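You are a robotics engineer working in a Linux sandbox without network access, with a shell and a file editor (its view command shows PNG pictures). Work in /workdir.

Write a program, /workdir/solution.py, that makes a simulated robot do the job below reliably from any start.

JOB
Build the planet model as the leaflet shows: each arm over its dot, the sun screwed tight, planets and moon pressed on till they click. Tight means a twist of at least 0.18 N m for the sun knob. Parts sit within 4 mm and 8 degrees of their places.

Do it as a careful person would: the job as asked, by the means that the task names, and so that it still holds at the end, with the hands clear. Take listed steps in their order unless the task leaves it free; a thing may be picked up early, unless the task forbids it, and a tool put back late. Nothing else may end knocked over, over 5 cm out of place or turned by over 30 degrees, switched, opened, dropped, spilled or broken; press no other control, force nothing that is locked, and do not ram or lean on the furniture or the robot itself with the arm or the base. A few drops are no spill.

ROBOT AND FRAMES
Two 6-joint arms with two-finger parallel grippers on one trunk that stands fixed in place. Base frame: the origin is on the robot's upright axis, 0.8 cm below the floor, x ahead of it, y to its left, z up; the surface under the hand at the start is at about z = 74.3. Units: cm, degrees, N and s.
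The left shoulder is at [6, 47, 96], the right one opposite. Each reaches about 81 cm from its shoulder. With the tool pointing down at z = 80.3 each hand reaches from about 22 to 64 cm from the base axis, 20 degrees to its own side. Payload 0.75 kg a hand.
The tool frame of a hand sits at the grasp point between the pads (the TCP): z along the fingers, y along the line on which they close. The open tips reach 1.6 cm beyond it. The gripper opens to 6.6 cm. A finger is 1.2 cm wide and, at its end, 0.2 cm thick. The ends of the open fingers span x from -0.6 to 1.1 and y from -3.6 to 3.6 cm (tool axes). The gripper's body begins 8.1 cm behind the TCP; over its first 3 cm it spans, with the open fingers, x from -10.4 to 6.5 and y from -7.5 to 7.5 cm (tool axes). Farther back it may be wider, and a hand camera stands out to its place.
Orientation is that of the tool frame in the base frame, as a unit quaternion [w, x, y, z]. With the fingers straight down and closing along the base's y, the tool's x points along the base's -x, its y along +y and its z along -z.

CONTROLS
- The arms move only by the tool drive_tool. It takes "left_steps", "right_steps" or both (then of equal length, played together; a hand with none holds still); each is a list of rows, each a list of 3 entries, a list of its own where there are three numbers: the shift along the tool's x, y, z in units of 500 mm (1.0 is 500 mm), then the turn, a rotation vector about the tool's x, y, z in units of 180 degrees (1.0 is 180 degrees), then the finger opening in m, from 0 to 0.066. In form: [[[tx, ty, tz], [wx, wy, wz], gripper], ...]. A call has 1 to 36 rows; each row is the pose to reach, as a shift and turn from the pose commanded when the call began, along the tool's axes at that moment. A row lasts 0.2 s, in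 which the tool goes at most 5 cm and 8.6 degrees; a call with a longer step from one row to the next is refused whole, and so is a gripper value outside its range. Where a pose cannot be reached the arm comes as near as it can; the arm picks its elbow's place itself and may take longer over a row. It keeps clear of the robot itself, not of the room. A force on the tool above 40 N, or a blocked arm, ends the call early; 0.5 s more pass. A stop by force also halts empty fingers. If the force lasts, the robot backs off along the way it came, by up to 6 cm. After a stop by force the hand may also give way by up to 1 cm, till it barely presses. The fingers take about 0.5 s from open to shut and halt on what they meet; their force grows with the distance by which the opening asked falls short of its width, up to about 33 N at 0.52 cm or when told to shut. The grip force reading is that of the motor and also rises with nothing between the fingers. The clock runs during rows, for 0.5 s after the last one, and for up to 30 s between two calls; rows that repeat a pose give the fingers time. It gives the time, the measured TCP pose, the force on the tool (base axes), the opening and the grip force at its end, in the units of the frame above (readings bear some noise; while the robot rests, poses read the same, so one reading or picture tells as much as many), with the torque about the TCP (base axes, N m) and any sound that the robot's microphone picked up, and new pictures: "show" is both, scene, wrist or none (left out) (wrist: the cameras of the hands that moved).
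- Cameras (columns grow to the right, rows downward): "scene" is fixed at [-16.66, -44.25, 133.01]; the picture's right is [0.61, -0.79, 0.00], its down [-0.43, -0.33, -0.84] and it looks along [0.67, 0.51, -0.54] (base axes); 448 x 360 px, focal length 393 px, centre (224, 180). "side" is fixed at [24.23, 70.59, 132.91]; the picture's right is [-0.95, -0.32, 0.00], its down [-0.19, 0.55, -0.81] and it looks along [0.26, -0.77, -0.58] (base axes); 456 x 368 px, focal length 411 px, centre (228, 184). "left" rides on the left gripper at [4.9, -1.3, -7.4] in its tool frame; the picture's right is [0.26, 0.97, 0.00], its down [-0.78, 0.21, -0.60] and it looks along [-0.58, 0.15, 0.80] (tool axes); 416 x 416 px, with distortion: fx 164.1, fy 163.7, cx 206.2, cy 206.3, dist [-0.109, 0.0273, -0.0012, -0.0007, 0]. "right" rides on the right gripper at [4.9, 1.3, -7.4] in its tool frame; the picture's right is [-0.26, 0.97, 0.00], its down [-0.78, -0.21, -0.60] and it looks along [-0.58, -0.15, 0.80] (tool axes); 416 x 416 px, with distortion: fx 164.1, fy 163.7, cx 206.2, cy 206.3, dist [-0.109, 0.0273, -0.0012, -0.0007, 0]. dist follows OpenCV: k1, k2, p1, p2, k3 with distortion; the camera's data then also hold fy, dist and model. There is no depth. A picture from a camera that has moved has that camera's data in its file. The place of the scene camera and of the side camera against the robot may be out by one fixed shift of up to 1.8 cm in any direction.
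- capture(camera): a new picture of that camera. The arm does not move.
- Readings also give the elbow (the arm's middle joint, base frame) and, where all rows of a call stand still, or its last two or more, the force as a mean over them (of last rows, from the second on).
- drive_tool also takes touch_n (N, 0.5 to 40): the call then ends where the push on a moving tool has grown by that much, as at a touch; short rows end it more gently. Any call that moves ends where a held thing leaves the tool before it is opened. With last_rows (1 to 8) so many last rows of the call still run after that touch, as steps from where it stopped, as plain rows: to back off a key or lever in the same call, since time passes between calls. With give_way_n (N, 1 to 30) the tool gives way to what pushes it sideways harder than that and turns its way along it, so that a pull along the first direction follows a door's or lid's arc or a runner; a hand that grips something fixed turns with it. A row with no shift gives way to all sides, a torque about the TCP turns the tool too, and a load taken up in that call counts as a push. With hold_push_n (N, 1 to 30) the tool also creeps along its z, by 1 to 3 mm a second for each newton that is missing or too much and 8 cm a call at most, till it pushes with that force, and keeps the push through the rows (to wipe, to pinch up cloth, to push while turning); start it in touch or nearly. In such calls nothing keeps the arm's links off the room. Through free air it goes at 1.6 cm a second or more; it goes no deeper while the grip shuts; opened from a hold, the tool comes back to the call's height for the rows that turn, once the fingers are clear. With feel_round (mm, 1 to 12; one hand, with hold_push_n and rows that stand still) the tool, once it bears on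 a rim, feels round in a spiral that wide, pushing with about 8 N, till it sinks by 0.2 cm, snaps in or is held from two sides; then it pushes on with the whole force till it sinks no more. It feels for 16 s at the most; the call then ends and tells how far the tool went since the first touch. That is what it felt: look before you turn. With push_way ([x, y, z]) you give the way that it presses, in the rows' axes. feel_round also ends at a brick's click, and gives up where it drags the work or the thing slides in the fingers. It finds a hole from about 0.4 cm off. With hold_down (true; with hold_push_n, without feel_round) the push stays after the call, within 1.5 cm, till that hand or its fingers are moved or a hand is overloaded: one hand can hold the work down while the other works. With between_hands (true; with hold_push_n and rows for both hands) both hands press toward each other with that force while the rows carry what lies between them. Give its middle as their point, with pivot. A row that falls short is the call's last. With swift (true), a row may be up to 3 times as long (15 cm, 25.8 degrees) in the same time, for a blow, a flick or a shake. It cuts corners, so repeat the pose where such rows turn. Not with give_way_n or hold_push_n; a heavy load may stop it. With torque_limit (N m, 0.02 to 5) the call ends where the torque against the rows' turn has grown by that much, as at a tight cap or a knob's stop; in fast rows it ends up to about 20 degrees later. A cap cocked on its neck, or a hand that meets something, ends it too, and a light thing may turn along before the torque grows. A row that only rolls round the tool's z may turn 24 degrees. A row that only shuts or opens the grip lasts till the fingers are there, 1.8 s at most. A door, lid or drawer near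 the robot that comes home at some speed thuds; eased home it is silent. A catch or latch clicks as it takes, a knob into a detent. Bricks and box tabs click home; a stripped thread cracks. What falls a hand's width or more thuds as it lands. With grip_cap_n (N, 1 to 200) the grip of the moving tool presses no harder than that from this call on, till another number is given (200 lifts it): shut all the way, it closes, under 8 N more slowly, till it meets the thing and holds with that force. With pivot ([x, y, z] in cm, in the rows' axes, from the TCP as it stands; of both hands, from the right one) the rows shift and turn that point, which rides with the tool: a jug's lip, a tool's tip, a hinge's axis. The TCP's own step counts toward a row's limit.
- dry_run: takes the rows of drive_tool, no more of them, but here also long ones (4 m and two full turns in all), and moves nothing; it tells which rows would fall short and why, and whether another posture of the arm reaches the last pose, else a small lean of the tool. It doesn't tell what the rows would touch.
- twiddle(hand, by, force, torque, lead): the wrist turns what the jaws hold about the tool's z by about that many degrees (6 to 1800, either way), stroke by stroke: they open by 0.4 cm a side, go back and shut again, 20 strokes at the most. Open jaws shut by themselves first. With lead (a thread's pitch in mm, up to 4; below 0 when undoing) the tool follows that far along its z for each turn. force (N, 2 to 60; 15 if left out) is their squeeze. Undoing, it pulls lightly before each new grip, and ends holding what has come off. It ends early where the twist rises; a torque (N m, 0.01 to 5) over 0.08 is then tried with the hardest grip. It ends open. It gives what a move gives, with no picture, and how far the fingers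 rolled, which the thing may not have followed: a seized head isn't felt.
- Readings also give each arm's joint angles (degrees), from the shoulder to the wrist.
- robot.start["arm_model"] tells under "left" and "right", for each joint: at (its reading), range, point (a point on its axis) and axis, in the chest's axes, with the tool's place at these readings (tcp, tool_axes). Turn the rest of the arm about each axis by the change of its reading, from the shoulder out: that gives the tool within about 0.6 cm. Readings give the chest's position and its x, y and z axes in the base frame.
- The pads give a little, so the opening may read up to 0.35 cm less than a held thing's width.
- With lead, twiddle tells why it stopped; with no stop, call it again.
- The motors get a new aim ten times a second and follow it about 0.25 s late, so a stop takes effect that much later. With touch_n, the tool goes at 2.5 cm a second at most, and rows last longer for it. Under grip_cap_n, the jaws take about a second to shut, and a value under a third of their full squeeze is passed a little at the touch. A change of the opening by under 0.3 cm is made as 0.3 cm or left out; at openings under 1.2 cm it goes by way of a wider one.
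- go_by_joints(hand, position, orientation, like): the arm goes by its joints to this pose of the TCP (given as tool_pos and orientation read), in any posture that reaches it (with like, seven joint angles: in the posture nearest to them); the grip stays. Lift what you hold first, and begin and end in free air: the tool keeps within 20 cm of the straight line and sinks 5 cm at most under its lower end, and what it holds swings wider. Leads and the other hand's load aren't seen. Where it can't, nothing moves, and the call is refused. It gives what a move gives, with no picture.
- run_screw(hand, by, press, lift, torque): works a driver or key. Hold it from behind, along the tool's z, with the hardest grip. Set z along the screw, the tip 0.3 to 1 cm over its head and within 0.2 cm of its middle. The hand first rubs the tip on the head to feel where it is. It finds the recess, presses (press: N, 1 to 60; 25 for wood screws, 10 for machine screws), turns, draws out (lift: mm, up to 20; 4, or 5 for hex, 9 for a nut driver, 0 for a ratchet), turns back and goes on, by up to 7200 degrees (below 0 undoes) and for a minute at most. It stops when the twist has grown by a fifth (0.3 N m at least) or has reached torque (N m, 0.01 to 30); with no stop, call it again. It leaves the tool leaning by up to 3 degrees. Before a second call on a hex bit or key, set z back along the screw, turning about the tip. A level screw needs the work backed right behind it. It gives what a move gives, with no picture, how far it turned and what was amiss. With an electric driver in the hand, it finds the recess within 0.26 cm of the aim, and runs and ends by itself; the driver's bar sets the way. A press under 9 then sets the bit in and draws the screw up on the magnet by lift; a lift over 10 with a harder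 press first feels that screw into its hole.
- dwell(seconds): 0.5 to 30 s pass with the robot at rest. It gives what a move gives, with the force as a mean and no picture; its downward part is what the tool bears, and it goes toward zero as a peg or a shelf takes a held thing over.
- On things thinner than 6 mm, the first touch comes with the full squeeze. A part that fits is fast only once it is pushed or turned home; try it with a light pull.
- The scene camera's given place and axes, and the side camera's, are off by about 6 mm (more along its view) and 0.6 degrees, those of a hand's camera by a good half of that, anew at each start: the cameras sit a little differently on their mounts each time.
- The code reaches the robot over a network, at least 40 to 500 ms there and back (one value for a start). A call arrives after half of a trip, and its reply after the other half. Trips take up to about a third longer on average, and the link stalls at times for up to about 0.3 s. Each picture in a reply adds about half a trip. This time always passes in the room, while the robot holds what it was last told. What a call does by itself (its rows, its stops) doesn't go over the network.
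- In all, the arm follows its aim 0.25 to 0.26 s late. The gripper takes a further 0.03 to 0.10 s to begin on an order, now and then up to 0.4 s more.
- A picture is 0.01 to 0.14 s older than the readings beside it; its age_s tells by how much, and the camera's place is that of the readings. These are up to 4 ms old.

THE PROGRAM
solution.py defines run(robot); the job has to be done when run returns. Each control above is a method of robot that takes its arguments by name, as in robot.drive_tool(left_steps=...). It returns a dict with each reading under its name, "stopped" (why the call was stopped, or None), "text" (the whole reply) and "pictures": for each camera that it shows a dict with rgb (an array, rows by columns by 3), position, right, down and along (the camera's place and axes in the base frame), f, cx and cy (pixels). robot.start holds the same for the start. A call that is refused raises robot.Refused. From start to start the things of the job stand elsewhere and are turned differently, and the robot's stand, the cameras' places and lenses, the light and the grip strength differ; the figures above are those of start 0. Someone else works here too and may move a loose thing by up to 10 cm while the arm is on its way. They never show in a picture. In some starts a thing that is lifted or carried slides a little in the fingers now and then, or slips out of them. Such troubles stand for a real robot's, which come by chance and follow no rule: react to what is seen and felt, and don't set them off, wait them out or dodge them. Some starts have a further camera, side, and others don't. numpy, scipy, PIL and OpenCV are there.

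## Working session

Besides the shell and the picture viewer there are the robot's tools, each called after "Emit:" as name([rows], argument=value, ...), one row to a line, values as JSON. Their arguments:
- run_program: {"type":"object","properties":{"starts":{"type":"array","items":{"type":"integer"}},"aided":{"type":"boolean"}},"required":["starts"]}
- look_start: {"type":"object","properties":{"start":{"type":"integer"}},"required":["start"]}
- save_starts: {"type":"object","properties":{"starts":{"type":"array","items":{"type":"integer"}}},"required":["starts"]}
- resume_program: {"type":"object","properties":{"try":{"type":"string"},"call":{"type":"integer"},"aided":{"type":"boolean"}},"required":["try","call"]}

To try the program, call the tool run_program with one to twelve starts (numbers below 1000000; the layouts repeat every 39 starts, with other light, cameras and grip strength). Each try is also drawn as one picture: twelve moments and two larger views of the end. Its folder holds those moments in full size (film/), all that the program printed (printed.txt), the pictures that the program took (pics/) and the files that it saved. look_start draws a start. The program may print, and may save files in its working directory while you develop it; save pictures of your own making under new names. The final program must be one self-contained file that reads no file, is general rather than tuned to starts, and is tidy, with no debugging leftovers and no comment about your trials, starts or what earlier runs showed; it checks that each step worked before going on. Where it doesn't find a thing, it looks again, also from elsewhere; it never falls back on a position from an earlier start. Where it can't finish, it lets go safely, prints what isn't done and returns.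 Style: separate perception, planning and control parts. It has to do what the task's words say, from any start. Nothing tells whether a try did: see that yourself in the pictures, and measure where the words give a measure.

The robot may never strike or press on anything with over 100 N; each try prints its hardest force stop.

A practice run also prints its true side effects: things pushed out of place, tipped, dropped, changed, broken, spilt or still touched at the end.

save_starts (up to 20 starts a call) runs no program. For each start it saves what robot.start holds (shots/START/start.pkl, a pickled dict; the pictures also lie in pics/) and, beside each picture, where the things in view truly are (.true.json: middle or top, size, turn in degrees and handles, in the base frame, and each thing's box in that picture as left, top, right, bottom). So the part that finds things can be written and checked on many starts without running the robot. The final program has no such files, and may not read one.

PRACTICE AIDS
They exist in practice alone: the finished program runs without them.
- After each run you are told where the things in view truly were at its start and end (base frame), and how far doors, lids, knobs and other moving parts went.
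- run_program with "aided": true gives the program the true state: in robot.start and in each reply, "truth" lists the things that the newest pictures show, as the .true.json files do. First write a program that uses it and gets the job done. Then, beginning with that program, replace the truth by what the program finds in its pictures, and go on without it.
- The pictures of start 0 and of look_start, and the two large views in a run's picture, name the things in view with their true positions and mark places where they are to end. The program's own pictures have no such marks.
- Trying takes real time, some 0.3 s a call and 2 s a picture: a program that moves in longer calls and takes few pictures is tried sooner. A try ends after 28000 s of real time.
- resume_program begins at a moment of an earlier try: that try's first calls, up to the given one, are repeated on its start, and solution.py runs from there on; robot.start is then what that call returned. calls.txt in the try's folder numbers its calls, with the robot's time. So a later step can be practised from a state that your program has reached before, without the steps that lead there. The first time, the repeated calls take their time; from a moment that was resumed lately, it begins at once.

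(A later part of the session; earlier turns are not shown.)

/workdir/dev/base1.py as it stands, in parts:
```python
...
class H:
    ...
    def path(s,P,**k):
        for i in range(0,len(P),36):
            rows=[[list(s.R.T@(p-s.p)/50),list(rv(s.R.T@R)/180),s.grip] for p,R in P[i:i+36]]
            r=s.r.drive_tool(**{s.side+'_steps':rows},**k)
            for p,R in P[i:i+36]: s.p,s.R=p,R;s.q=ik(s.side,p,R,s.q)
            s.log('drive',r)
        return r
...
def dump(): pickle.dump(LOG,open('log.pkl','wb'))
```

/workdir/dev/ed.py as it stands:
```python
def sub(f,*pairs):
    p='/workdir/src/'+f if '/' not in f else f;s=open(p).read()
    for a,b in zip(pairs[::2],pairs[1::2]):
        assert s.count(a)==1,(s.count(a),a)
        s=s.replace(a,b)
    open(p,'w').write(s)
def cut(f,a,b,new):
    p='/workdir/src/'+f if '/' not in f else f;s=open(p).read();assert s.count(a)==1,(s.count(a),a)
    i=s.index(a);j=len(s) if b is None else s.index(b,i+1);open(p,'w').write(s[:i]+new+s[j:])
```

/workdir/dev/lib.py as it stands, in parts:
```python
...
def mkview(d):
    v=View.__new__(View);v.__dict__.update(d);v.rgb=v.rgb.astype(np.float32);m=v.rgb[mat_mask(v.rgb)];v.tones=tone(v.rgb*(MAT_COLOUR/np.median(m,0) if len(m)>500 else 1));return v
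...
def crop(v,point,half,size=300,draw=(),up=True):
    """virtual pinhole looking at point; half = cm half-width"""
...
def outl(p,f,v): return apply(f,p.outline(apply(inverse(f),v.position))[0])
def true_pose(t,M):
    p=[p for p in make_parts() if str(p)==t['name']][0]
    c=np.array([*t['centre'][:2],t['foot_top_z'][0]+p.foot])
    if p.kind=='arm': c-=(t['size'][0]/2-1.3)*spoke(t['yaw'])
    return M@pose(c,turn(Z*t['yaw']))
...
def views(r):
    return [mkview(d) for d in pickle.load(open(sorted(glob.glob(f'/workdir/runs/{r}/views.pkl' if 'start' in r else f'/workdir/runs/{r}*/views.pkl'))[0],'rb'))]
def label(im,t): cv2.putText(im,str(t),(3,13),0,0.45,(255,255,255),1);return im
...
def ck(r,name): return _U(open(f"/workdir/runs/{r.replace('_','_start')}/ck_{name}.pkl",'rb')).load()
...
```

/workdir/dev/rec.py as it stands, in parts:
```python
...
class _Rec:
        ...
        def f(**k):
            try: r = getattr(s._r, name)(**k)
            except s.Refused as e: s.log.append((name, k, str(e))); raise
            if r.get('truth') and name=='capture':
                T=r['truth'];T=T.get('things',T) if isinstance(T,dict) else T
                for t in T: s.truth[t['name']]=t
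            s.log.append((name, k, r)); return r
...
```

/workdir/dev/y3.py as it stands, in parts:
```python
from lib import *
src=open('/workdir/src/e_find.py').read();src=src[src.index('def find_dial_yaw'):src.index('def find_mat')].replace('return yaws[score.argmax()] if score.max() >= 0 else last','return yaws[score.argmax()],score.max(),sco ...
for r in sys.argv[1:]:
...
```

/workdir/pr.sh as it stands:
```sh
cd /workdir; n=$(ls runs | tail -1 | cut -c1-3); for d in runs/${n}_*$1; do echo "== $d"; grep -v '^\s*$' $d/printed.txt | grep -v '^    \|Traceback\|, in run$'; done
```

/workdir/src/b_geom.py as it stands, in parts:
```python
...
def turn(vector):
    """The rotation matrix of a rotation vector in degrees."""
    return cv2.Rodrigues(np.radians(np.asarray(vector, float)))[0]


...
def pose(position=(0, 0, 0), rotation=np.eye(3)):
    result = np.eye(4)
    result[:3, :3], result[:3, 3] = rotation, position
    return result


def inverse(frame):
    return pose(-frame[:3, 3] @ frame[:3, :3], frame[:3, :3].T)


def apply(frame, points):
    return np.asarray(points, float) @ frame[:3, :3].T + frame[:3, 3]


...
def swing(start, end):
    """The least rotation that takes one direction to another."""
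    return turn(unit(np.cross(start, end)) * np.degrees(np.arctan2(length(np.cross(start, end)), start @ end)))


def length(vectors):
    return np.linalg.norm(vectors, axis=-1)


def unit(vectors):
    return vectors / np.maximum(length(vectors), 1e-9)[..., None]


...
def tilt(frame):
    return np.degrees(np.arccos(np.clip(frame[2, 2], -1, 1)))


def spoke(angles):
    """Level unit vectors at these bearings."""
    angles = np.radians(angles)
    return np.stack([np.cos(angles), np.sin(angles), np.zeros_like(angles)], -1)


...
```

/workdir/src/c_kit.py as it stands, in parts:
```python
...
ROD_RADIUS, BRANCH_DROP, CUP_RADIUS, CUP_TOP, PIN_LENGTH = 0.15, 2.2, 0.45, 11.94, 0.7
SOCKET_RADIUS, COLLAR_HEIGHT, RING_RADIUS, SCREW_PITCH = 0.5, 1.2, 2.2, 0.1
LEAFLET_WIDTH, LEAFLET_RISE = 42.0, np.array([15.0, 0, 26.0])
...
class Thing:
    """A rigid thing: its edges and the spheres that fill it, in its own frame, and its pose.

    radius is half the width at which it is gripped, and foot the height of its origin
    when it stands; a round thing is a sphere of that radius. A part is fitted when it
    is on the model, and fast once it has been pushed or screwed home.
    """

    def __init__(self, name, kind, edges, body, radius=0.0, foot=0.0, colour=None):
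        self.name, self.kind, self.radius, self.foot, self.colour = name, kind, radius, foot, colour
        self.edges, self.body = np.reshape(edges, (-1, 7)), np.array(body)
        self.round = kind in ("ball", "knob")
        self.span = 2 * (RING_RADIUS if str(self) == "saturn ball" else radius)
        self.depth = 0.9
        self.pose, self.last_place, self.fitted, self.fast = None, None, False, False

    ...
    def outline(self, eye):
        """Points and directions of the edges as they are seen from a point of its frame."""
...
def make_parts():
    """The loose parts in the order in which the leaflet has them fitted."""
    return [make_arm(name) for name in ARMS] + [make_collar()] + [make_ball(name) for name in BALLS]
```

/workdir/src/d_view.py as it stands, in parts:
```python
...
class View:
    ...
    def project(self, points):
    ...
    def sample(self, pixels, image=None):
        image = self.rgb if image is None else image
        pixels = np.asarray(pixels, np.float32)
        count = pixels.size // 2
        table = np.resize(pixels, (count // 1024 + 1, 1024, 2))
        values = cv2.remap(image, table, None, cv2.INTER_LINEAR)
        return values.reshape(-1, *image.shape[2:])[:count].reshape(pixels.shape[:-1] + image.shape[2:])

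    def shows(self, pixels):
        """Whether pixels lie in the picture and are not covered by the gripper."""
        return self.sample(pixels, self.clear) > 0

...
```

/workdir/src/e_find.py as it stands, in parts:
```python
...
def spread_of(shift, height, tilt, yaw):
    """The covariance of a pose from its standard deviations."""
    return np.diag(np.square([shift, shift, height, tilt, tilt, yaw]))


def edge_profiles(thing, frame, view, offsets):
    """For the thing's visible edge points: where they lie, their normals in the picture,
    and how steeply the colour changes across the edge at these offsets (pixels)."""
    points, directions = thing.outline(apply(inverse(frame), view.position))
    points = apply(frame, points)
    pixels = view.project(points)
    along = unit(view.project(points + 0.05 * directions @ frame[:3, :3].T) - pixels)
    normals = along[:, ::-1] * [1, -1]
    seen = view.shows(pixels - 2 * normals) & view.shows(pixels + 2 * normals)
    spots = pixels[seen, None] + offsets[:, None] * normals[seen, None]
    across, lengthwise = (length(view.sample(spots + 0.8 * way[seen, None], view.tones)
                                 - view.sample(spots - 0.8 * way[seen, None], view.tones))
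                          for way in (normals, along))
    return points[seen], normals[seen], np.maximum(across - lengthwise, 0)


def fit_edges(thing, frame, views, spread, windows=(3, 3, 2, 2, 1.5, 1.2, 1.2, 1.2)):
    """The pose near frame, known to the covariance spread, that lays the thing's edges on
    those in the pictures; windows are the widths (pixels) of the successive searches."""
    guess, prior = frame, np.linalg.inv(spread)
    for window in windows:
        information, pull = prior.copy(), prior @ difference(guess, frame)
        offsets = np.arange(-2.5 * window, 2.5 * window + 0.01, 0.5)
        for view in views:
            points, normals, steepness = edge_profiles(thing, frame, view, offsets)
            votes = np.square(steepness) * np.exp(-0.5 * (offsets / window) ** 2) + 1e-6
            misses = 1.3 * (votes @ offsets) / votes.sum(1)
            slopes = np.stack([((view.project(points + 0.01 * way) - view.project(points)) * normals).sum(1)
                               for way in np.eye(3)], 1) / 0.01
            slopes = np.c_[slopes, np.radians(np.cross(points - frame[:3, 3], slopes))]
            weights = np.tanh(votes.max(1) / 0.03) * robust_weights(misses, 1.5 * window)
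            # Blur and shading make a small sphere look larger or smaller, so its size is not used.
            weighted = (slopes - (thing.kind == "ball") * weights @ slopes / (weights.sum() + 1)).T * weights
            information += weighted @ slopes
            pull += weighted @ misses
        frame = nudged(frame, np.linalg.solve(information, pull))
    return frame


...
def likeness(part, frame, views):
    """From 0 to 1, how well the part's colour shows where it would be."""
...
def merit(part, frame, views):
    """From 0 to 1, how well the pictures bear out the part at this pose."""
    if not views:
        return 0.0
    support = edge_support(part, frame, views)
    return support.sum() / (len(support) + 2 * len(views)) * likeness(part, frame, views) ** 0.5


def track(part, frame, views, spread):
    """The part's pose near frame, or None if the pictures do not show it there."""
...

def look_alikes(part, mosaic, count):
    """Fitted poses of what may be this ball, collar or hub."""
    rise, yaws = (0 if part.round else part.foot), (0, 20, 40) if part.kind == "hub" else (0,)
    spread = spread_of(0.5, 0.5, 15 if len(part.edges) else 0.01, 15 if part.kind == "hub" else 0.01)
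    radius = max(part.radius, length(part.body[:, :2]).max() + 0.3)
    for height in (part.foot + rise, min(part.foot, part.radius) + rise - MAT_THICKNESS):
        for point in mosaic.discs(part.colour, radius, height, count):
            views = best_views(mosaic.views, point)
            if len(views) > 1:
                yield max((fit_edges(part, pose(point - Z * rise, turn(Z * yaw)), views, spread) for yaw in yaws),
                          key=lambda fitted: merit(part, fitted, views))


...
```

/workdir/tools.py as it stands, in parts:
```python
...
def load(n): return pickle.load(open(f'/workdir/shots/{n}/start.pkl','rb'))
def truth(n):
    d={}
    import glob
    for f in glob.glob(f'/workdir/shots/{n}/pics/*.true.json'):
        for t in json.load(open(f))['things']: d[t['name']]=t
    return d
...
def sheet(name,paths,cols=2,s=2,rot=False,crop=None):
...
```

Emit:
run_program(starts=[6,14,15,16,18,26,30,35,36], aided=true)

```text
start 6: the program ran to its end; ended at 316 s after 117 calls; force stops 0; side effects: none; picture: runs/027_start6/film.png
truly, at the start (base frame, cm): star dial middle [50.0, -4.9, 80.2], turned -90.0 degrees; saturn arm middle [34.5, 18.6, 78.8], turned -90.0 degrees; jupiter arm middle [32.4, -2.2, 78.0], turned 107.0 degrees; mars arm middle [40.4, 16.2, 77.6], turned -104.0 degrees; earth arm middle [35.3, -31.0, 76.7], turned 93.0 degrees; venus arm middle [46.5, 19.9, 76.3], turned -90.0 degrees; mercury arm middle [46.4, -32.8, 75.6], turned -141.0 degrees; spacer collar middle [58.5, 13.1, 74.5], turned 40.0 degrees; saturn ball middle [59.1, 20.0, 75.4], turned -19.0 degrees; jupiter ball middle [74.6, -34.0, 74.5], turned -73.0 degrees; mars ball middle [45.2, 27.7, 74.9], turned -151.0 degrees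; earth ball middle [53.7, -34.4, 75.1], turned 111.0 degrees; moon ball middle [44.8, -25.1, 74.7], turned -101.0 degrees; venus ball middle [29.4, 14.2, 74.3], turned -56.0 degrees; mercury ball middle [56.1, -24.9, 74.8], turned 150.0 degrees; sun knob middle [33.1, -21.8, 76.1], turned 88.0 degrees
truly, at the end (base frame, cm): star dial middle [50.0, -4.9, 80.2], turned -90.0 degrees; saturn arm middle [34.5, 18.6, 78.8], turned -90.0 degrees; jupiter arm middle [32.4, -2.2, 78.0], turned 107.0 degrees; mars arm middle [40.4, 16.2, 77.6], turned -104.0 degrees; earth arm middle [35.3, -31.0, 76.7], turned 93.0 degrees; venus arm middle [46.5, 19.9, 76.3], turned -90.0 degrees; mercury arm middle [46.4, -32.8, 75.6], turned -141.0 degrees; spacer collar middle [58.5, 13.1, 74.5], turned 40.0 degrees; saturn ball middle [59.1, 20.0, 75.4], turned -19.0 degrees; jupiter ball middle [74.6, -34.0, 74.5], turned -73.0 degrees; mars ball middle [45.2, 27.7, 74.9], turned -151.0 degrees; earth ball middle [53.7, -34.4, 75.1], turned 111.0 degrees; venus ball middle [29.4, 14.2, 74.3], turned -56.0 degrees; mercury ball middle [56.1, -24.9, 74.8], turned 150.0 degrees; sun knob middle [33.1, -21.8, 76.1], turned 88.0 degrees; planets leaflet middle [79.2, -4.5, 86.4], turned -99.0 degrees

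start 14: the program ran to its end; ended at 317 s after 119 calls; force stops 0; side effects: none; picture: runs/027_start14/film.png
truly, at the start (base frame, cm): star dial middle [48.2, -0.1, 81.2], turned -91.0 degrees; saturn arm middle [33.0, 23.6, 79.8], turned -91.0 degrees; jupiter arm middle [32.5, -24.1, 79.2], turned -91.0 degrees; mars arm middle [39.0, 24.7, 78.6], turned -91.0 degrees; earth arm middle [38.5, -24.0, 77.9], turned -91.0 degrees; venus arm middle [47.3, 18.3, 77.3], turned -125.0 degrees; mercury arm middle [51.2, -32.7, 76.6], turned 175.0 degrees; spacer collar middle [46.8, 33.0, 75.5], turned 124.0 degrees; saturn ball middle [57.8, 31.1, 76.3], turned 52.0 degrees; jupiter ball middle [53.2, -23.5, 76.7], turned -113.0 degrees; mars ball middle [56.1, 24.4, 75.9], turned 74.0 degrees; earth ball middle [68.5, -28.9, 75.0], turned 32.0 degrees; moon ball middle [44.1, -28.6, 75.7], turned -78.0 degrees; venus ball middle [38.0, 16.1, 76.0], turned 71.0 degrees; mercury ball middle [30.4, -6.1, 75.8], turned 19.0 degrees; sun knob middle [33.3, -12.1, 77.0], turned -91.0 degrees
truly, at the end (base frame, cm): star dial middle [48.2, -0.1, 81.2], turned -91.0 degrees; saturn arm middle [33.0, 23.6, 79.8], turned -91.0 degrees; jupiter arm middle [32.5, -24.1, 79.2], turned -91.0 degrees; mars arm middle [39.0, 24.7, 78.6], turned -91.0 degrees; earth arm middle [38.5, -24.0, 77.9], turned -91.0 degrees; venus arm middle [47.3, 18.3, 77.3], turned -125.0 degrees; mercury arm middle [51.2, -32.7, 76.6], turned 175.0 degrees; spacer collar middle [46.8, 33.0, 75.5], turned 124.0 degrees; saturn ball middle [57.8, 31.1, 76.3], turned 52.0 degrees; jupiter ball middle [53.2, -23.5, 76.7], turned -113.0 degrees; mars ball middle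 [56.1, 24.4, 75.9], turned 74.0 degrees; earth ball middle [68.5, -28.9, 75.0], turned 32.0 degrees; moon ball middle [44.1, -28.6, 75.7], turned -78.0 degrees; venus ball middle [38.0, 16.1, 76.0], turned 71.0 degrees; mercury ball middle [30.4, -6.1, 75.8], turned 19.0 degrees; sun knob middle [33.3, -12.1, 77.0], turned -91.0 degrees

start 15: the program ran to its end; ended at 322 s after 124 calls; force stops 0; side effects: none; picture: runs/027_start15/film.png
truly, at the start (base frame, cm): star dial middle [54.5, -0.1, 81.0], turned 101.0 degrees; saturn arm middle [34.1, 22.8, 79.6], turned -84.0 degrees; jupiter arm middle [38.7, -24.6, 79.0], turned -84.0 degrees; mars arm middle [39.9, 24.6, 78.4], turned -84.0 degrees; earth arm middle [44.7, -24.0, 77.7], turned -84.0 degrees; venus arm middle [58.6, 29.7, 77.1], turned 3.0 degrees; mercury arm middle [69.4, -24.2, 76.4], turned -115.0 degrees; spacer collar middle [57.2, 19.8, 75.3], turned -116.0 degrees; saturn ball middle [45.6, 33.0, 76.2], turned 20.0 degrees; jupiter ball middle [56.2, -30.6, 76.5], turned 96.0 degrees; mars ball middle [53.2, 18.8, 75.7], turned 173.0 degrees; earth ball middle [57.4, -25.0, 75.9], turned 64.0 degrees; moon ball middle [46.5, -32.3, 75.5], turned -23.0 degrees; venus ball middle [35.4, 32.8, 75.9], turned 170.0 degrees; mercury ball middle [34.3, 3.3, 75.6], turned -105.0 degrees; sun knob middle [50.6, -20.0, 76.9], turned 137.0 degrees
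truly, at the end (base frame, cm): star dial middle [54.5, -0.1, 81.0], turned 101.0 degrees; saturn arm middle [34.1, 22.8, 79.6], turned -84.0 degrees; jupiter arm middle [38.7, -24.6, 79.0], turned -84.0 degrees; mars arm middle [39.9, 24.6, 78.4], turned -84.0 degrees; earth arm middle [44.7, -24.0, 77.7], turned -84.0 degrees; venus arm middle [58.6, 29.7, 77.1], turned 3.0 degrees; mercury arm middle [73.5, -18.0, 75.6], turned -100.0 degrees; spacer collar middle [57.2, 19.8, 75.3], turned -116.0 degrees; saturn ball middle [45.6, 33.0, 76.2], turned 20.0 degrees; jupiter ball middle [56.2, -30.6, 76.5], turned 96.0 degrees; mars ball middle [53.2, 18.8, 75.7], turned 173.0 degrees; earth ball middle [57.4, -25.0, 75.9], turned 64.0 degrees; moon ball middle [46.5, -32.3, 75.5], turned -23.0 degrees; venus ball middle [35.4, 32.8, 75.9], turned 170.0 degrees; mercury ball middle [34.3, 3.3, 75.6], turned -105.0 degrees; sun knob middle [50.6, -20.0, 76.9], turned 137.0 degrees

start 16: the program ran to its end; ended at 335 s after 124 calls; force stops 0; side effects: none; picture: runs/027_start16/film.png
truly, at the start (base frame, cm): star dial middle [51.2, 0.6, 81.1], turned -87.0 degrees; saturn arm middle [34.6, 23.3, 79.8], turned -87.0 degrees; jupiter arm middle [35.8, -27.4, 78.9], turned -102.0 degrees; mars arm middle [40.5, 24.8, 78.5], turned -87.0 degrees; earth arm middle [44.9, -25.7, 77.5], turned 107.0 degrees; venus arm middle [54.0, 20.1, 77.2], turned 103.0 degrees; mercury arm middle [54.6, -16.6, 76.5], turned -37.0 degrees; spacer collar middle [30.8, 10.5, 75.1], turned 72.0 degrees; saturn ball middle [54.4, 30.6, 76.3], turned -137.0 degrees; jupiter ball middle [55.4, -31.0, 76.6], turned 41.0 degrees; mars ball middle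 [43.7, 34.0, 75.9], turned 66.0 degrees; earth ball middle [36.1, -5.3, 76.0], turned 2.0 degrees; moon ball middle [65.5, -32.3, 75.6], turned -158.0 degrees; venus ball middle [32.5, -1.8, 76.0], turned 28.0 degrees; mercury ball middle [65.3, -18.2, 75.8], turned 159.0 degrees; sun knob middle [37.1, -12.4, 77.0], turned -87.0 degrees
truly, at the end (base frame, cm): star dial middle [51.2, 0.6, 81.1], turned -87.0 degrees; saturn arm middle [34.6, 23.3, 79.8], turned -87.0 degrees; jupiter arm middle [35.8, -27.4, 78.9], turned -102.0 degrees; mars arm middle [40.5, 24.8, 78.5], turned -87.0 degrees; earth arm middle [44.9, -25.7, 77.5], turned 107.0 degrees; venus arm middle [54.0, 20.1, 77.2], turned 103.0 degrees; mercury arm middle [54.6, -16.6, 76.5], turned -37.0 degrees; spacer collar middle [30.8, 10.5, 75.1], turned 72.0 degrees; saturn ball middle [54.4, 30.6, 76.3], turned -137.0 degrees; jupiter ball middle [55.4, -31.0, 76.6], turned 41.0 degrees; mars ball middle [43.7, 34.0, 75.9], turned 66.0 degrees; earth ball middle [36.1, -5.3, 76.0], turned 2.0 degrees; moon ball middle [65.5, -32.3, 75.6], turned -158.0 degrees; venus ball middle [32.5, -1.8, 76.0], turned 28.0 degrees; mercury ball middle [65.3, -18.2, 75.8], turned 159.0 degrees; sun knob middle [37.1, -12.4, 77.0], turned -87.0 degrees

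start 18: the program ran to its end; ended at 377 s after 128 calls; force stops 0; side effects: none; picture: runs/027_start18/film.png
truly, at the start (base frame, cm): star dial middle [50.0, 6.6, 80.4], turned -88.0 degrees; saturn arm middle [33.6, 29.6, 79.0], turned -88.0 degrees; jupiter arm middle [35.5, -15.3, 78.2], turned 90.0 degrees; mars arm middle [47.4, 34.5, 77.8], turned 61.0 degrees; earth arm middle [50.4, -19.8, 76.8], turned -173.0 degrees; venus arm middle [32.2, 1.7, 76.5], turned -139.0 degrees; mercury arm middle [50.0, -25.9, 75.8], turned -2.0 degrees; spacer collar middle [31.6, 18.2, 74.7], turned 132.0 degrees; saturn ball middle [57.0, 33.8, 75.5], turned -176.0 degrees; jupiter ball middle [65.4, -19.9, 75.8], turned 82.0 degrees; mars ball middle [56.2, 39.8, 75.1], turned 62.0 degrees; earth ball middle [61.9, -24.7, 75.3], turned 13.0 degrees; moon ball middle [30.4, -6.1, 73.9], turned -70.0 degrees; venus ball middle [38.2, 29.8, 75.2], turned -16.0 degrees; mercury ball middle [55.2, -24.5, 75.0], turned 34.0 degrees; sun knob middle [43.0, -10.7, 76.2], turned 121.0 degrees
truly, at the end (base frame, cm): star dial middle [50.0, 6.6, 80.4], turned -88.0 degrees; saturn arm middle [33.6, 29.6, 79.0], turned -88.0 degrees; jupiter arm middle [35.5, -15.3, 78.2], turned 90.0 degrees; mars arm middle [47.4, 34.5, 77.8], turned 61.0 degrees; earth arm middle [50.4, -19.8, 76.8], turned -173.0 degrees; venus arm middle [32.2, 1.7, 76.5], turned -139.0 degrees; mercury arm middle [50.0, -25.9, 75.8], turned -2.0 degrees; spacer collar middle [31.6, 18.2, 74.7], turned 132.0 degrees; saturn ball middle [57.0, 33.8, 75.5], turned -176.0 degrees; jupiter ball middle [65.4, -19.9, 75.8], turned 82.0 degrees; mars ball middle [56.2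, 39.8, 75.1], turned 62.0 degrees; earth ball middle [61.9, -24.7, 75.3], turned 13.0 degrees; moon ball middle [30.4, -6.1, 73.9], turned -70.0 degrees; venus ball middle [38.2, 29.8, 75.2], turned -16.0 degrees; sun knob middle [43.0, -10.7, 76.2], turned 121.0 degrees; green project board middle [47.8, 6.5, 74.0], turned -88.0 degrees

start 26: the program ran to its end; ended at 337 s after 118 calls; force stops 0; side effects: none; picture: runs/027_start26/film.png
truly, at the start (base frame, cm): star dial middle [49.7, 2.0, 81.3], turned -95.0 degrees; saturn arm middle [36.5, 26.9, 79.9], turned -95.0 degrees; jupiter arm middle [31.8, -24.2, 79.3], turned -81.0 degrees; mars arm middle [42.6, 27.5, 78.7], turned -95.0 degrees; earth arm middle [38.2, -21.0, 78.0], turned -95.0 degrees; venus arm middle [53.6, 30.8, 77.4], turned 3.0 degrees; mercury arm middle [45.5, -20.5, 76.7], turned 119.0 degrees; spacer collar middle [30.5, 12.4, 75.2], turned -160.0 degrees; saturn ball middle [62.8, 27.5, 76.5], turned 41.0 degrees; jupiter ball middle [57.5, -23.1, 76.8], turned -24.0 degrees; mars ball middle [60.9, 33.7, 76.0], turned -172.0 degrees; earth ball middle [33.5, -3.4, 76.2], turned -131.0 degrees; moon ball middle [41.7, -28.7, 75.8], turned 102.0 degrees; venus ball middle [59.4, 16.7, 76.2], turned 170.0 degrees; mercury ball middle [34.1, 1.2, 75.9], turned -62.0 degrees; sun knob middle [30.9, -9.5, 77.2], turned -47.0 degrees
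truly, at the end (base frame, cm): star dial middle [49.7, 2.0, 81.3], turned -95.0 degrees; saturn arm middle [36.5, 26.9, 79.9], turned -95.0 degrees; jupiter arm middle [31.8, -24.2, 79.3], turned -81.0 degrees; mars arm middle [42.6, 27.5, 78.7], turned -95.0 degrees; earth arm middle [38.2, -21.0, 78.0], turned -95.0 degrees; venus arm middle [53.6, 30.8, 77.4], turned 3.0 degrees; mercury arm middle [45.5, -20.5, 76.7], turned 119.0 degrees; spacer collar middle [30.5, 12.4, 75.2], turned -160.0 degrees; saturn ball middle [62.8, 27.5, 76.5], turned 41.0 degrees; jupiter ball middle [57.5, -23.1, 76.8], turned -24.0 degrees; mars ball middle [60.9, 33.7, 76.0], turned -172.0 degrees; earth ball middle [33.5, -3.4, 76.2], turned -131.0 degrees; venus ball middle [59.4, 16.7, 76.2], turned 170.0 degrees; sun knob middle [30.9, -9.5, 77.2], turned -47.0 degrees; green project board middle [47.5, 2.2, 74.9], turned -95.0 degrees; planets leaflet middle [81.5, 7.4, 87.5], turned -87.0 degrees

start 30: the program ran to its end; ended at 391 s after 129 calls; force stops 0; side effects: none; picture: runs/027_start30/film.png
truly, at the start (base frame, cm): star dial middle [46.4, 4.1, 80.6], turned -88.0 degrees; saturn arm middle [30.3, 27.1, 79.2], turned -88.0 degrees; jupiter arm middle [31.7, -23.1, 78.6], turned -85.0 degrees; mars arm middle [36.2, 28.5, 78.0], turned -88.0 degrees; earth arm middle [28.8, 7.4, 77.0], turned 90.0 degrees; venus arm middle [47.3, 23.5, 76.7], turned 126.0 degrees; mercury arm middle [44.5, -23.1, 76.0], turned -47.0 degrees; spacer collar middle [47.8, 35.8, 74.9], turned 23.0 degrees; saturn ball middle [55.9, 21.9, 75.7], turned 67.0 degrees; jupiter ball middle [51.2, -20.8, 76.0], turned 51.0 degrees; mars ball middle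 [41.4, 19.8, 75.3], turned -53.0 degrees; earth ball middle [26.4, -8.8, 74.7], turned -114.0 degrees; moon ball middle [49.5, -12.9, 75.1], turned -99.0 degrees; venus ball middle [41.4, 34.9, 75.4], turned 75.0 degrees; mercury ball middle [67.0, -14.8, 74.2], turned -31.0 degrees; sun knob middle [37.6, -15.6, 76.4], turned 177.0 degrees
truly, at the end (base frame, cm): star dial middle [46.4, 4.1, 80.6], turned -88.0 degrees; saturn arm middle [30.3, 27.1, 79.2], turned -88.0 degrees; jupiter arm middle [31.7, -23.1, 78.6], turned -85.0 degrees; mars arm middle [36.2, 28.5, 78.0], turned -88.0 degrees; earth arm middle [28.8, 7.4, 77.0], turned 90.0 degrees; venus arm middle [47.3, 23.5, 76.7], turned 126.0 degrees; mercury arm middle [44.5, -23.1, 76.0], turned -47.0 degrees; spacer collar middle [47.8, 35.8, 74.9], turned 23.0 degrees; saturn ball middle [55.9, 21.9, 75.7], turned 67.0 degrees; jupiter ball middle [51.2, -20.8, 76.0], turned 51.0 degrees; mars ball middle [41.4, 19.8, 75.3], turned -53.0 degrees; earth ball middle [26.4, -8.8, 74.7], turned -114.0 degrees; moon ball middle [49.5, -12.9, 75.1], turned -99.0 degrees; venus ball middle [41.4, 34.9, 75.4], turned 75.0 degrees; mercury ball middle [67.0, -14.8, 74.2], turned -31.0 degrees; sun knob middle [37.6, -15.6, 76.4], turned 177.0 degrees

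start 35: the program ran to its end; ended at 325 s after 119 calls; force stops 0; side effects: none; picture: runs/027_start35/film.png
truly, at the start (base frame, cm): star dial middle [51.0, 3.4, 79.8], turned -93.0 degrees; saturn arm middle [37.0, 27.8, 78.5], turned -93.0 degrees; jupiter arm middle [34.2, -19.8, 77.8], turned -93.0 degrees; mars arm middle [43.2, 24.9, 77.2], turned 93.0 degrees; earth arm middle [40.2, -20.1, 76.5], turned -93.0 degrees; venus arm middle [55.2, 36.8, 75.9], turned 11.0 degrees; mercury arm middle [52.7, -18.3, 75.2], turned -153.0 degrees; spacer collar middle [48.2, 34.8, 74.1], turned -3.0 degrees; saturn ball middle [53.6, 27.8, 75.0], turned 105.0 degrees; jupiter ball middle [66.1, -26.5, 74.2], turned -110.0 degrees; mars ball middle [64.3, 33.6, 74.6], turned 152.0 degrees; earth ball middle [45.4, -18.9, 74.7], turned -81.0 degrees; moon ball middle [65.3, -29.3, 73.5], turned -59.0 degrees; venus ball middle [41.8, 37.6, 74.7], turned -28.0 degrees; mercury ball middle [63.5, -17.8, 74.5], turned 38.0 degrees; sun knob middle [31.8, -4.5, 75.7], turned -109.0 degrees
truly, at the end (base frame, cm): star dial middle [51.0, 3.4, 79.8], turned -93.0 degrees; saturn arm middle [37.0, 27.8, 78.5], turned -93.0 degrees; jupiter arm middle [34.2, -19.8, 77.8], turned -93.0 degrees; mars arm middle [43.2, 24.9, 77.2], turned 93.0 degrees; earth arm middle [40.2, -20.1, 76.5], turned -93.0 degrees; venus arm middle [55.2, 36.8, 75.9], turned 11.0 degrees; mercury arm middle [52.7, -18.3, 75.2], turned -153.0 degrees; spacer collar middle [48.2, 34.8, 74.1], turned -3.0 degrees; saturn ball middle [53.6, 27.8, 75.0], turned 105.0 degrees; jupiter ball middle [66.1, -26.5, 74.2], turned -110.0 degrees; mars ball middle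 [55.2, 31.9, 74.3], turned 112.0 degrees; earth ball middle [45.4, -18.9, 74.7], turned -81.0 degrees; moon ball middle [65.3, -29.3, 73.5], turned -59.0 degrees; venus ball middle [41.8, 37.6, 74.7], turned -28.0 degrees; mercury ball middle [63.5, -17.8, 74.5], turned 38.0 degrees; sun knob middle [31.8, -4.5, 75.7], turned -109.0 degrees

start 36: the program ran to its end; ended at 334 s after 125 calls; force stops 0; side effects: none; picture: runs/027_start36/film.png
truly, at the start (base frame, cm): star dial middle [49.0, 9.9, 81.2], turned -88.0 degrees; saturn arm middle [32.7, 32.8, 79.8], turned -88.0 degrees; jupiter arm middle [33.2, -13.8, 79.0], turned 68.0 degrees; mars arm middle [38.7, 34.2, 78.6], turned -88.0 degrees; earth arm middle [43.4, -15.3, 77.6], turned -93.0 degrees; venus arm middle [46.2, 40.5, 77.3], turned 75.0 degrees; mercury arm middle [49.8, -13.9, 76.6], turned -160.0 degrees; spacer collar middle [49.2, 32.4, 75.5], turned -109.0 degrees; saturn ball middle [58.8, 42.2, 76.4], turned -170.0 degrees; jupiter ball middle [49.2, -19.5, 76.7], turned 76.0 degrees; mars ball middle [56.6, 28.7, 75.9], turned 78.0 degrees; earth ball middle [56.3, -6.9, 76.1], turned -125.0 degrees; moon ball middle [65.8, -19.5, 74.7], turned 57.0 degrees; venus ball middle [58.9, 33.1, 76.1], turned -105.0 degrees; mercury ball middle [52.3, -23.6, 75.8], turned 78.0 degrees; sun knob middle [32.8, 4.2, 77.1], turned 178.0 degrees
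truly, at the end (base frame, cm): star dial middle [49.0, 9.9, 81.2], turned -88.0 degrees; saturn arm middle [32.7, 32.8, 79.8], turned -88.0 degrees; jupiter arm middle [33.2, -13.8, 79.0], turned 68.0 degrees; mars arm middle [38.7, 34.2, 78.6], turned -88.0 degrees; earth arm middle [43.4, -15.3, 77.6], turned -93.0 degrees; venus arm middle [46.2, 40.5, 77.3], turned 75.0 degrees; mercury arm middle [49.8, -13.9, 76.6], turned -160.0 degrees; spacer collar middle [49.2, 32.4, 75.5], turned -109.0 degrees; saturn ball middle [58.8, 42.2, 76.4], turned -170.0 degrees; jupiter ball middle [49.2, -19.5, 76.7], turned 76.0 degrees; mars ball middle [56.6, 28.7, 75.9], turned 78.0 degrees; earth ball middle [56.3, -6.9, 76.1], turned -125.0 degrees; moon ball middle [65.8, -19.5, 74.7], turned 57.0 degrees; venus ball middle [58.9, 33.1, 76.1], turned -105.0 degrees; mercury ball middle [52.3, -23.6, 75.8], turned 78.0 degrees; sun knob middle [35.8, -1.7, 77.1], turned 174.0 degrees
```

```bash
cd /workdir && sh pr.sh | grep -v '\] 0 \[[0-9]*, [0-9]*, [0-9]*, [0-9]*\]$' | grep -v checkpoint | cut -c1-150; cd dev; cat > z5.py <<'EOF'
from lib import *
import re
sets=[]
for r in sorted(glob.glob('/workdir/runs/027_*')):
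    Vd=pickle.load(open(r+'/views.pkl','rb'))
    for l in open(r+'/printed.txt'):
        m=re.match(r'(\w+ \w+) \[(.*?)\] (\d+) \[(.*)\]',l)
        if m and m[4]:
            V=[Vd[int(i)] for i in m[4].split(',')];S=ck('027_'+r.split('start')[1],'survey')
            sets.append(dict(run=r.split('start')[1],name=m[1],point=np.array(m[2].split(),float),V=V,truth=V[-1]['truth'][m[1]],t0=V[0]['truth'][m[1]],mat=S.scene.mat,dial=S.scene.dial.pose))
Vd=pickle.load(open('/workdir/runs/026_start10/views.pkl','rb'));S=ck('026_10','earthball')
sets.append(dict(run='10',name='earth ball',point=np.array([-16.86,-21.7,1]),V=[Vd[i] for i in(40,42,44)],truth=Vd[44]['truth']['earth ball'],t0=Vd[44]['truth']['earth ball'],mat=S.scene.mat,dial=S.scene.dial.pose))
pickle.dump(sets,open('/workdir/tmp/close.pkl','wb'))
ims=[]
for s in sets:
    if s['truth']['tilt']>10:
        ims+=([label(crop(mkview(d),s['point'],2.4,130),f"{s['run']} t{s['truth']['tilt']} d{length(d['pose'][:3,3]-s['point']):.0f}") for d in s['V']]+[np.zeros((130,130,3),np.uint8)]*4)[:4]
sheet('a',ims,8,1)
EOF
python3 z5.py
```

```text
== runs/027_start14
earth ball [ 18.51 -28.54   0.39] 67 [40, 43]
real 345 cpu 31 views 52
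== runs/027_start15
mercury arm [ 17.47 -25.57  -0.04] 29 [16, 17, 18, 19]
real 348 cpu 30 views 56
== runs/027_start16
MISS spacer collar [-19.6   11.03   0.3 ] False
earth arm [ -6.29 -30.43   0.78] 6 [16, 17, 18, 19]
spacer collar [-19.6   11.03   0.3 ] 31 [20, 21, 22, 23]
real 361 cpu 33 views 56
== runs/027_start18
earth arm [  4.16 -20.     0.79] 6 [16, 17, 18, 19]
moon ball [-20.09  -5.96   0.04] 80 [40, 41, 42, 43]
real 396 cpu 33 views 56
== runs/027_start26
spacer collar [-19.91  12.59   0.26] 26 [16, 17, 18, 19]
real 364 cpu 32 views 52
== runs/027_start30
MISS mercury ball [ 16.24 -15.52  -0.1 ] [28.5  29.89  1.08]
earth arm [-21.46   3.18   0.78] 6 [16, 17, 18, 19]
mercury ball [ 16.24 -15.52  -0.1 ] 74 [32, 33, 34, 35]
real 380 cpu 33 views 56
== runs/027_start35
moon ball [ 18.29 -27.74   0.5 ] 0 [36, 38, 39]
jupiter ball [ 19.16 -25.01   0.91] 81 [48, 50]
real 355 cpu 33 views 52
== runs/027_start36
earth arm [ -7.87 -10.25   0.78] 6 [16, 17, 18, 19]
moon ball [ 13.92 -19.91   0.3 ] 79 [40, 41, 42, 43]
real 366 cpu 32 views 56
== runs/027_start6
jupiter ball [ 24.07 -35.23   0.72] 56 [48]
real 345 cpu 32 views 52
```

View /workdir/tmp/a.png

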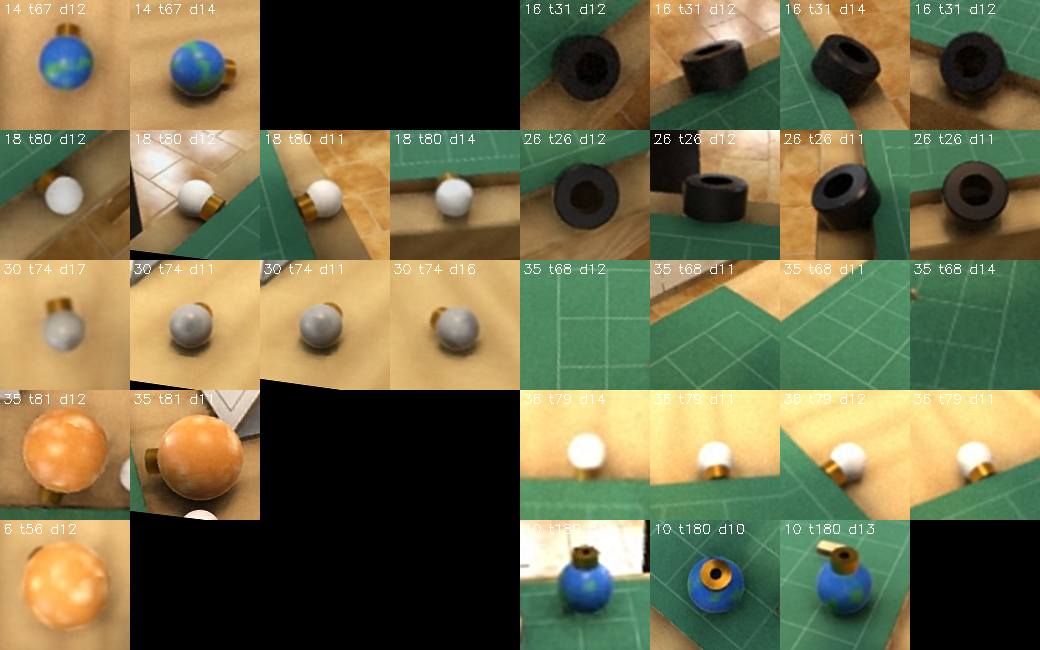

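```bash
cd /workdir && cat > /tmp/e6.py <<'EOF'
import sys; sys.path.insert(0,'/workdir/dev')
from ed import *
cut('e_find.py','def edge_profiles(','def fit_edges','''def profiles(view, points, directions, offsets):
    """For points of edges: which of them the view shows, their normals in the picture, and
    how steeply the colour changes across the edge at these offsets (pixels)."""
    pixels = view.project(points)
    along = unit(view.project(points + 0.05 * directions) - pixels)
    normals = along[..., ::-1] * [1, -1]
    seen = view.shows(pixels - 2 * normals) & view.shows(pixels + 2 * normals)
    spots = pixels[seen, None] + offsets[:, None] * normals[seen, None]
    across, lengthwise = (length(view.sample(spots + 0.8 * way[seen, None], view.tones)
                                 - view.sample(spots - 0.8 * way[seen, None], view.tones))
                          for way in (normals, along))
    return seen, normals[seen], np.maximum(across - lengthwise, 0)


def edge_profiles(thing, frame, view, offsets):
    """The visible edge points of a thing, with their normals and profiles."""
    points, directions = thing.outline(apply(inverse(frame), view.position))
    seen, normals, steepness = profiles(view, apply(frame, points), directions @ frame[:3, :3].T, offsets)
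    return apply(frame, points[seen]), normals, steepness


''')
sub('e_find.py','def look_alikes(','''def socket_evidence(ball, centre, axes, view):
    """For each of these directions of a ball's z, how well the view bears out its socket."""
    eye, axes = view.position - centre, axes[:, None]
    side = unit(np.cross(axes, eye))
    ring = spoke(np.arange(0, 360, 22.5))
    outward = ring[:, :1] * side + ring[:, 1:2] * np.cross(side, axes)
    around, near, facing = np.cross(axes, outward), ring[:, 1] > 0.1, axes @ eye < -ball.foot
    root = np.sqrt(ball.radius ** 2 - ball.base ** 2)
    flank = -np.linspace(root + 0.08, ball.foot - 0.08, 3)[:, None] * axes
    edges = [(ball.base * outward - ball.foot * axes, around, near | facing, 1),
             (ball.base * outward - root * axes, around, near | facing, 1),
             (0.4 * ball.base * outward - ball.foot * axes, around, facing, 0.5),
             (flank + ball.base * side, axes, True, 1), (flank - ball.base * side, axes, True, 1)]
    total = 0
    for points, directions, exposed, share in edges:
        sights = unit(eye - points)
        exposed = exposed & ((length(np.cross(points, sights)) > ball.radius + 0.08) | ((points * sights).sum(-1) > 0))
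        seen, _, steepness = profiles(view, centre + points, directions, np.array([-0.4, 0.4]))
        inside = view.sample(view.project(centre + 0.7 * points - 0.15 * (root + ball.foot) * axes), view.tones)
        support = np.zeros(seen.shape)
        support[seen] = np.tanh(steepness.max(1) ** 2 / 0.04)
        brassy = np.clip((inside[..., 1] - inside[..., 2]) / 0.7, 0, 1)
        total += share * ((support * brassy - 0.4) * seen * exposed * length(np.cross(directions, sights))).sum(1)
    return total


def find_axis(ball, frame, views):
    """The pose of a ball with its z turned away from its socket; upright if none shows."""
    centres = [fit_edges(ball, frame, [view], spread_of(0.3, 0.3, 0.01, 0.01))[:3, 3] for view in views]
    axis, count = Z, 900
    for cap in (180, 12):
        heights = np.linspace(1, np.cos(np.radians(cap)), count)[:, None]
        axes = (spoke(np.arange(count) * 137.5) * np.sqrt(1 - heights ** 2) + Z * heights) @ swing(Z, axis).T
        evidence = sum(socket_evidence(ball, centre, axes, view) for centre, view in zip(centres, views))
        axis, count = axes[evidence.argmax()], 150
    D('  axis', axis, 'tilt %.0f ev %.1f' % (np.degrees(np.arccos(axis[2])), evidence.max())) #D
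    return pose(frame[:3, 3], swing(Z, axis if evidence.max() > 1 and axis[2] < 0.9 else Z))


def look_alikes(''')
sub('c_kit.py','''        self.depth = 0.9
''','''        self.base, self.depth = {"ball": SOCKET_RADIUS, "knob": KNOB_BASE}.get(kind, radius), 0.9
''','SOCKET_RADIUS, COLLAR_HEIGHT, RING_RADIUS, SCREW_PITCH = 0.5, 1.2','SOCKET_RADIUS, KNOB_BASE, COLLAR_HEIGHT, RING_RADIUS, SCREW_PITCH = 0.5, 0.95, 1.2',
'''    radius is half the width at which it is gripped, and foot the height of its origin
    when it stands; a round thing is a sphere of that radius. A part is fitted when it
    is on the model, and fast once it has been pushed or screwed home.''','''    radius is half the width at which it is gripped; a round thing is a sphere of that
    radius on a socket. foot is the height of its origin when it stands, and base the
    radius on which it stands. A part is fitted when it is on the model, and fast once it
    has been pushed or screwed home.''')
sub('b_geom.py','''    return turn(unit(np.cross(start, end)) * np.degrees(np.arctan2(length(np.cross(start, end)), start @ end)))''',
'''    normal = np.cross(start, end + 1e-7 * X)
    return turn(unit(normal) * np.degrees(np.arctan2(length(normal), start @ end)))''')
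EOF
python3 /tmp/e6.py; cd dev; cat > z6.py <<'EOF'
from lib import *
import lib
sets=pickle.load(open('/workdir/tmp/close.pkl','rb'));P={str(p):p for p in make_parts()};msg=[];lib.D=lambda *a:msg.append(a);rows={}
t0=time.time()
for s in sets:
    p=P[s['name']]
    if not p.round: continue
    V=[mkview(d) for d in s['V']];f=track(p,pose(s['point']),V,spread_of(.3,.3,3 if len(p.edges) else .01,.01))
    if f is None: print(s['run'],p,'lost');continue
    g=find_axis(p,f,V);T=s['truth'];zt=(T['foot_top_z'][1]-p.radius if T['tilt']<90 else T['foot_top_z'][0]+p.radius)-V[0].truth['star dial']['foot_top_z'][0]
    if T['tilt']>10: print(s['run'],p,'true',T['tilt'],T['yaw'],*msg[-1][1:],'dz %.2f'%(f[2,3]-zt))
    else: rows.setdefault(p.name,[]).append(msg[-1][2].replace('tilt ','').replace(' ev ','/')+'/%+.0f'%(100*(f[2,3]-zt)))
for k,v in rows.items(): print(k,*v)
print(time.time()-t0)
EOF
python3 z6.py
```

```text
14 sun knob lost
14 earth ball true 67 32.0 [-0.9   0.03  0.44] tilt 64 ev 7.1 dz -0.47
18 moon ball true 80 -70.0 [-0.98 -0.1   0.19] tilt 79 ev 29.0 dz -0.31
30 mercury ball true 74 -31.0 [-0.97 -0.15  0.2 ] tilt 78 ev 16.0 dz -0.30
35 mars ball lost
35 jupiter ball true 81 -110.0 [ 0.94 -0.32  0.08] tilt 86 ev 9.0 dz -0.75
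36 sun knob lost
36 moon ball true 79 57.0 [ 0.95 -0.01  0.31] tilt 72 ev 14.5 dz -0.20
6 jupiter ball true 56 -73.0 [-0.64 -0.67  0.39] tilt 67 ev 2.8 dz -1.10
10 earth ball true 180 -168.0 [-0.02  0.11  0.99] tilt 6 ev -4.9 dz -0.08
venus 1/8.2/+6 3/5.6/+2 3/6.4/+1 4/5.8/+2 2/10.9/+3 2/5.5/+2 2/7.8/+2 2/10.2/+6 0/8.7/+9
mercury 1/3.7/+4 1/-0.3/+4 1/2.8/+2 1/4.1/+4 1/-0.1/+4 1/5.0/+2 23/0.2/+6 9/-0.4/+4
mars 2/10.1/+8 2/6.7/+7 5/6.6/+7 4/10.1/+5 3/8.3/+5 4/5.8/+7 2/10.2/+8 3/9.6/+5
moon 0/3.4/+11 0/6.1/+9 8/5.5/-0 0/5.0/+10 3/1.6/+11 23/14.7/+0 1/3.1/+10
saturn 24/1.1/+14 25/0.8/+14 26/0.8/+17 15/1.0/+16 26/-0.4/+15 26/1.4/+16 28/0.5/+16 29/-0.3/+13 26/0.8/+16
jupiter 14/5.3/+13 16/5.3/+11 19/4.3/+12 9/2.3/+10 27/4.3/+11 13/4.3/+13 16/2.5/+14
sun 64/7.6/+17 55/8.2/+15 51/6.0/+16 55/9.8/+16 56/9.0/+17 56/9.4/+15 96/8.1/+14
earth 18/-3.0/+9 25/-4.8/+10 5/-1.8/+4 7/-3.8/+5 4/4.3/+5 17/-4.1/+4 24/0.0/+6 16/-4.7/+5
20.219789743423462
```

```bash
cd /workdir && cat > /tmp/e6.py <<'EOF'
import sys; sys.path.insert(0,'/workdir/dev')
from ed import *
cut('e_find.py','''        sights = unit(eye - points)
        exposed =''','    return total','''        sights = unit(eye - points)
        tangents = np.cross(points, sights)
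        beyond = length(tangents) - ball.radius
        on_rim = (np.abs(beyond) < 0.17) & (np.abs((unit(tangents) * directions).sum(-1)) > 0.6)
        seen, normals, steepness = profiles(view, centre + points, directions, np.array([-0.4, 0.4]))
        flanks = view.sample(view.project(centre + points[seen]) + [1.3 * normals, -1.3 * normals], view.tones)
        brassy = np.clip((flanks[..., 1] - flanks[..., 2]).max(0) / 0.7, 0, 1)
        support = np.zeros(seen.shape)
        support[seen] = np.tanh(steepness.max(1) ** 2 / 0.04) * brassy - 0.4
        telling = exposed & ~on_rim & ((beyond > 0) | ((points * sights).sum(-1) > 0))
        total += share * (support * telling * length(np.cross(directions, sights))).sum(1)
''')
EOF
python3 /tmp/e6.py; cd dev; python3 z6.py; cat > z7.py <<'EOF'
from lib import *
sets=pickle.load(open('/workdir/tmp/close.pkl','rb'));P={str(p):p for p in make_parts()};ims=[];M={}
for s in sets:
    p=P[s['name']]
    if p.kind=='arm': continue
    V=[mkview(d) for d in s['V']];f=fit_edges(p,pose(s['point']),V,spread_of(.3,.3,15 if len(p.edges) else .01,.01),(5,4,3,3,2,2,1.5,1.2,1.2,1.2))
    M.setdefault(p.name,[]).append('%.2f/%.2f'%(merit(p,f,V),likeness(p,f,V))+('/%.0f'%tilt(f))*bool(len(p.edges)))
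    if merit(p,f,V)<.55: ims+=[label(crop(v,s['point'],2.6,130,[outl(p,f,v)]),s['run']) for v in V]
for k,v in M.items(): print(k,*v)
sheet('a',ims,8,1)
EOF
python3 z7.py
```

```text
14 sun knob lost
14 earth ball true 67 32.0 [-0.92 -0.03  0.39] tilt 67 ev 7.1 dz -0.47
18 moon ball true 80 -70.0 [-0.98 -0.1   0.19] tilt 79 ev 23.8 dz -0.31
30 mercury ball true 74 -31.0 [-0.96 -0.2   0.21] tilt 78 ev 11.5 dz -0.30
35 mars ball lost
35 jupiter ball true 81 -110.0 [ 0.93 -0.34  0.11] tilt 84 ev 4.9 dz -0.75
36 sun knob lost
36 moon ball true 79 57.0 [0.93 0.   0.36] tilt 69 ev 10.1 dz -0.20
6 jupiter ball true 56 -73.0 [-0.66 -0.65  0.37] tilt 68 ev 2.8 dz -1.10
10 earth ball true 180 -168.0 [-0.15  0.14  0.98] tilt 12 ev -3.6 dz -0.08
venus 5/1.6/+6 3/1.1/+2 5/2.6/+1 4/-1.9/+2 7/5.9/+3 2/-1.6/+2 3/4.3/+2 4/5.4/+6 4/8.7/+9
mercury 4/-1.1/+4 22/-2.9/+4 6/0.3/+2 5/-0.6/+4 24/-3.2/+4 6/2.1/+2 27/-0.6/+6 2/-1.0/+4
mars 3/3.6/+8 5/1.2/+7 7/4.1/+7 1/4.2/+5 3/1.9/+5 3/-2.0/+7 4/5.0/+8 1/2.8/+5
moon 0/0.5/+11 1/1.8/+9 6/2.6/-0 1/1.4/+10 0/0.3/+11 26/9.9/+0 0/-0.7/+10
saturn 19/0.5/+14 50/3.5/+14 0/0.0/+17 49/1.9/+16 0/0.0/+15 51/5.2/+16 51/2.0/+16 0/0.0/+13 29/0.7/+16
jupiter 11/0.1/+13 11/1.8/+11 11/0.5/+12 39/0.2/+10 13/1.0/+11 0/0.0/+13 0/0.0/+14
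sun 15/1.8/+17 20/1.2/+15 11/1.9/+16 25/2.8/+16 26/2.3/+17 26/2.9/+15 23/3.7/+14
earth 8/-2.8/+9 25/-3.6/+10 4/-1.6/+4 4/-3.2/+5 3/4.8/+5 28/-2.4/+4 22/0.0/+6 25/-3.6/+5
21.147460222244263
spacer 0.83/0.98/3 0.83/0.94/0 0.51/0.84/14 0.83/0.95/2 0.79/0.94/25 0.81/0.92/0 0.83/0.96/3 0.84/0.94/2 0.84/0.95/1
sun 0.45/0.23 0.56/0.34 0.64/0.50 0.80/0.72 0.59/0.41 0.58/0.37 0.52/0.30 0.01/0.00 0.64/0.51
venus 0.80/0.75 0.75/0.69 0.81/0.92 0.83/0.78 0.90/0.92 0.88/0.87 0.87/0.89 0.92/0.96 0.82/0.89
mercury 0.87/0.91 0.85/0.91 0.78/0.96 0.93/0.98 0.91/0.99 0.72/0.96 0.85/0.91 0.74/0.82 0.90/0.98
mars 0.89/0.89 0.86/0.83 0.85/0.81 0.90/0.91 0.91/0.93 0.88/0.87 0.01/0.00 0.92/0.95 0.91/0.94
moon 0.93/0.98 0.91/0.94 0.90/0.95 0.72/0.93 0.93/0.99 0.94/0.99 0.87/0.96 0.71/1.00 0.94/0.99
earth 0.92/0.99 0.76/0.89 0.75/0.96 0.85/0.96 0.79/0.95 0.86/0.84 0.77/0.83 0.85/1.00 0.80/0.87 0.63/0.71
saturn 0.61/0.87/1 0.57/0.77/0 0.61/0.84/1 0.64/0.82/0 0.66/0.95/1 0.63/0.88/0 0.62/0.82/0 0.61/0.94/0 0.66/0.96/0
jupiter 0.76/0.65 0.70/0.62 0.73/0.68 0.73/0.84 0.84/0.83 0.84/0.79 0.58/0.63 0.90/0.94 0.59/0.93
```

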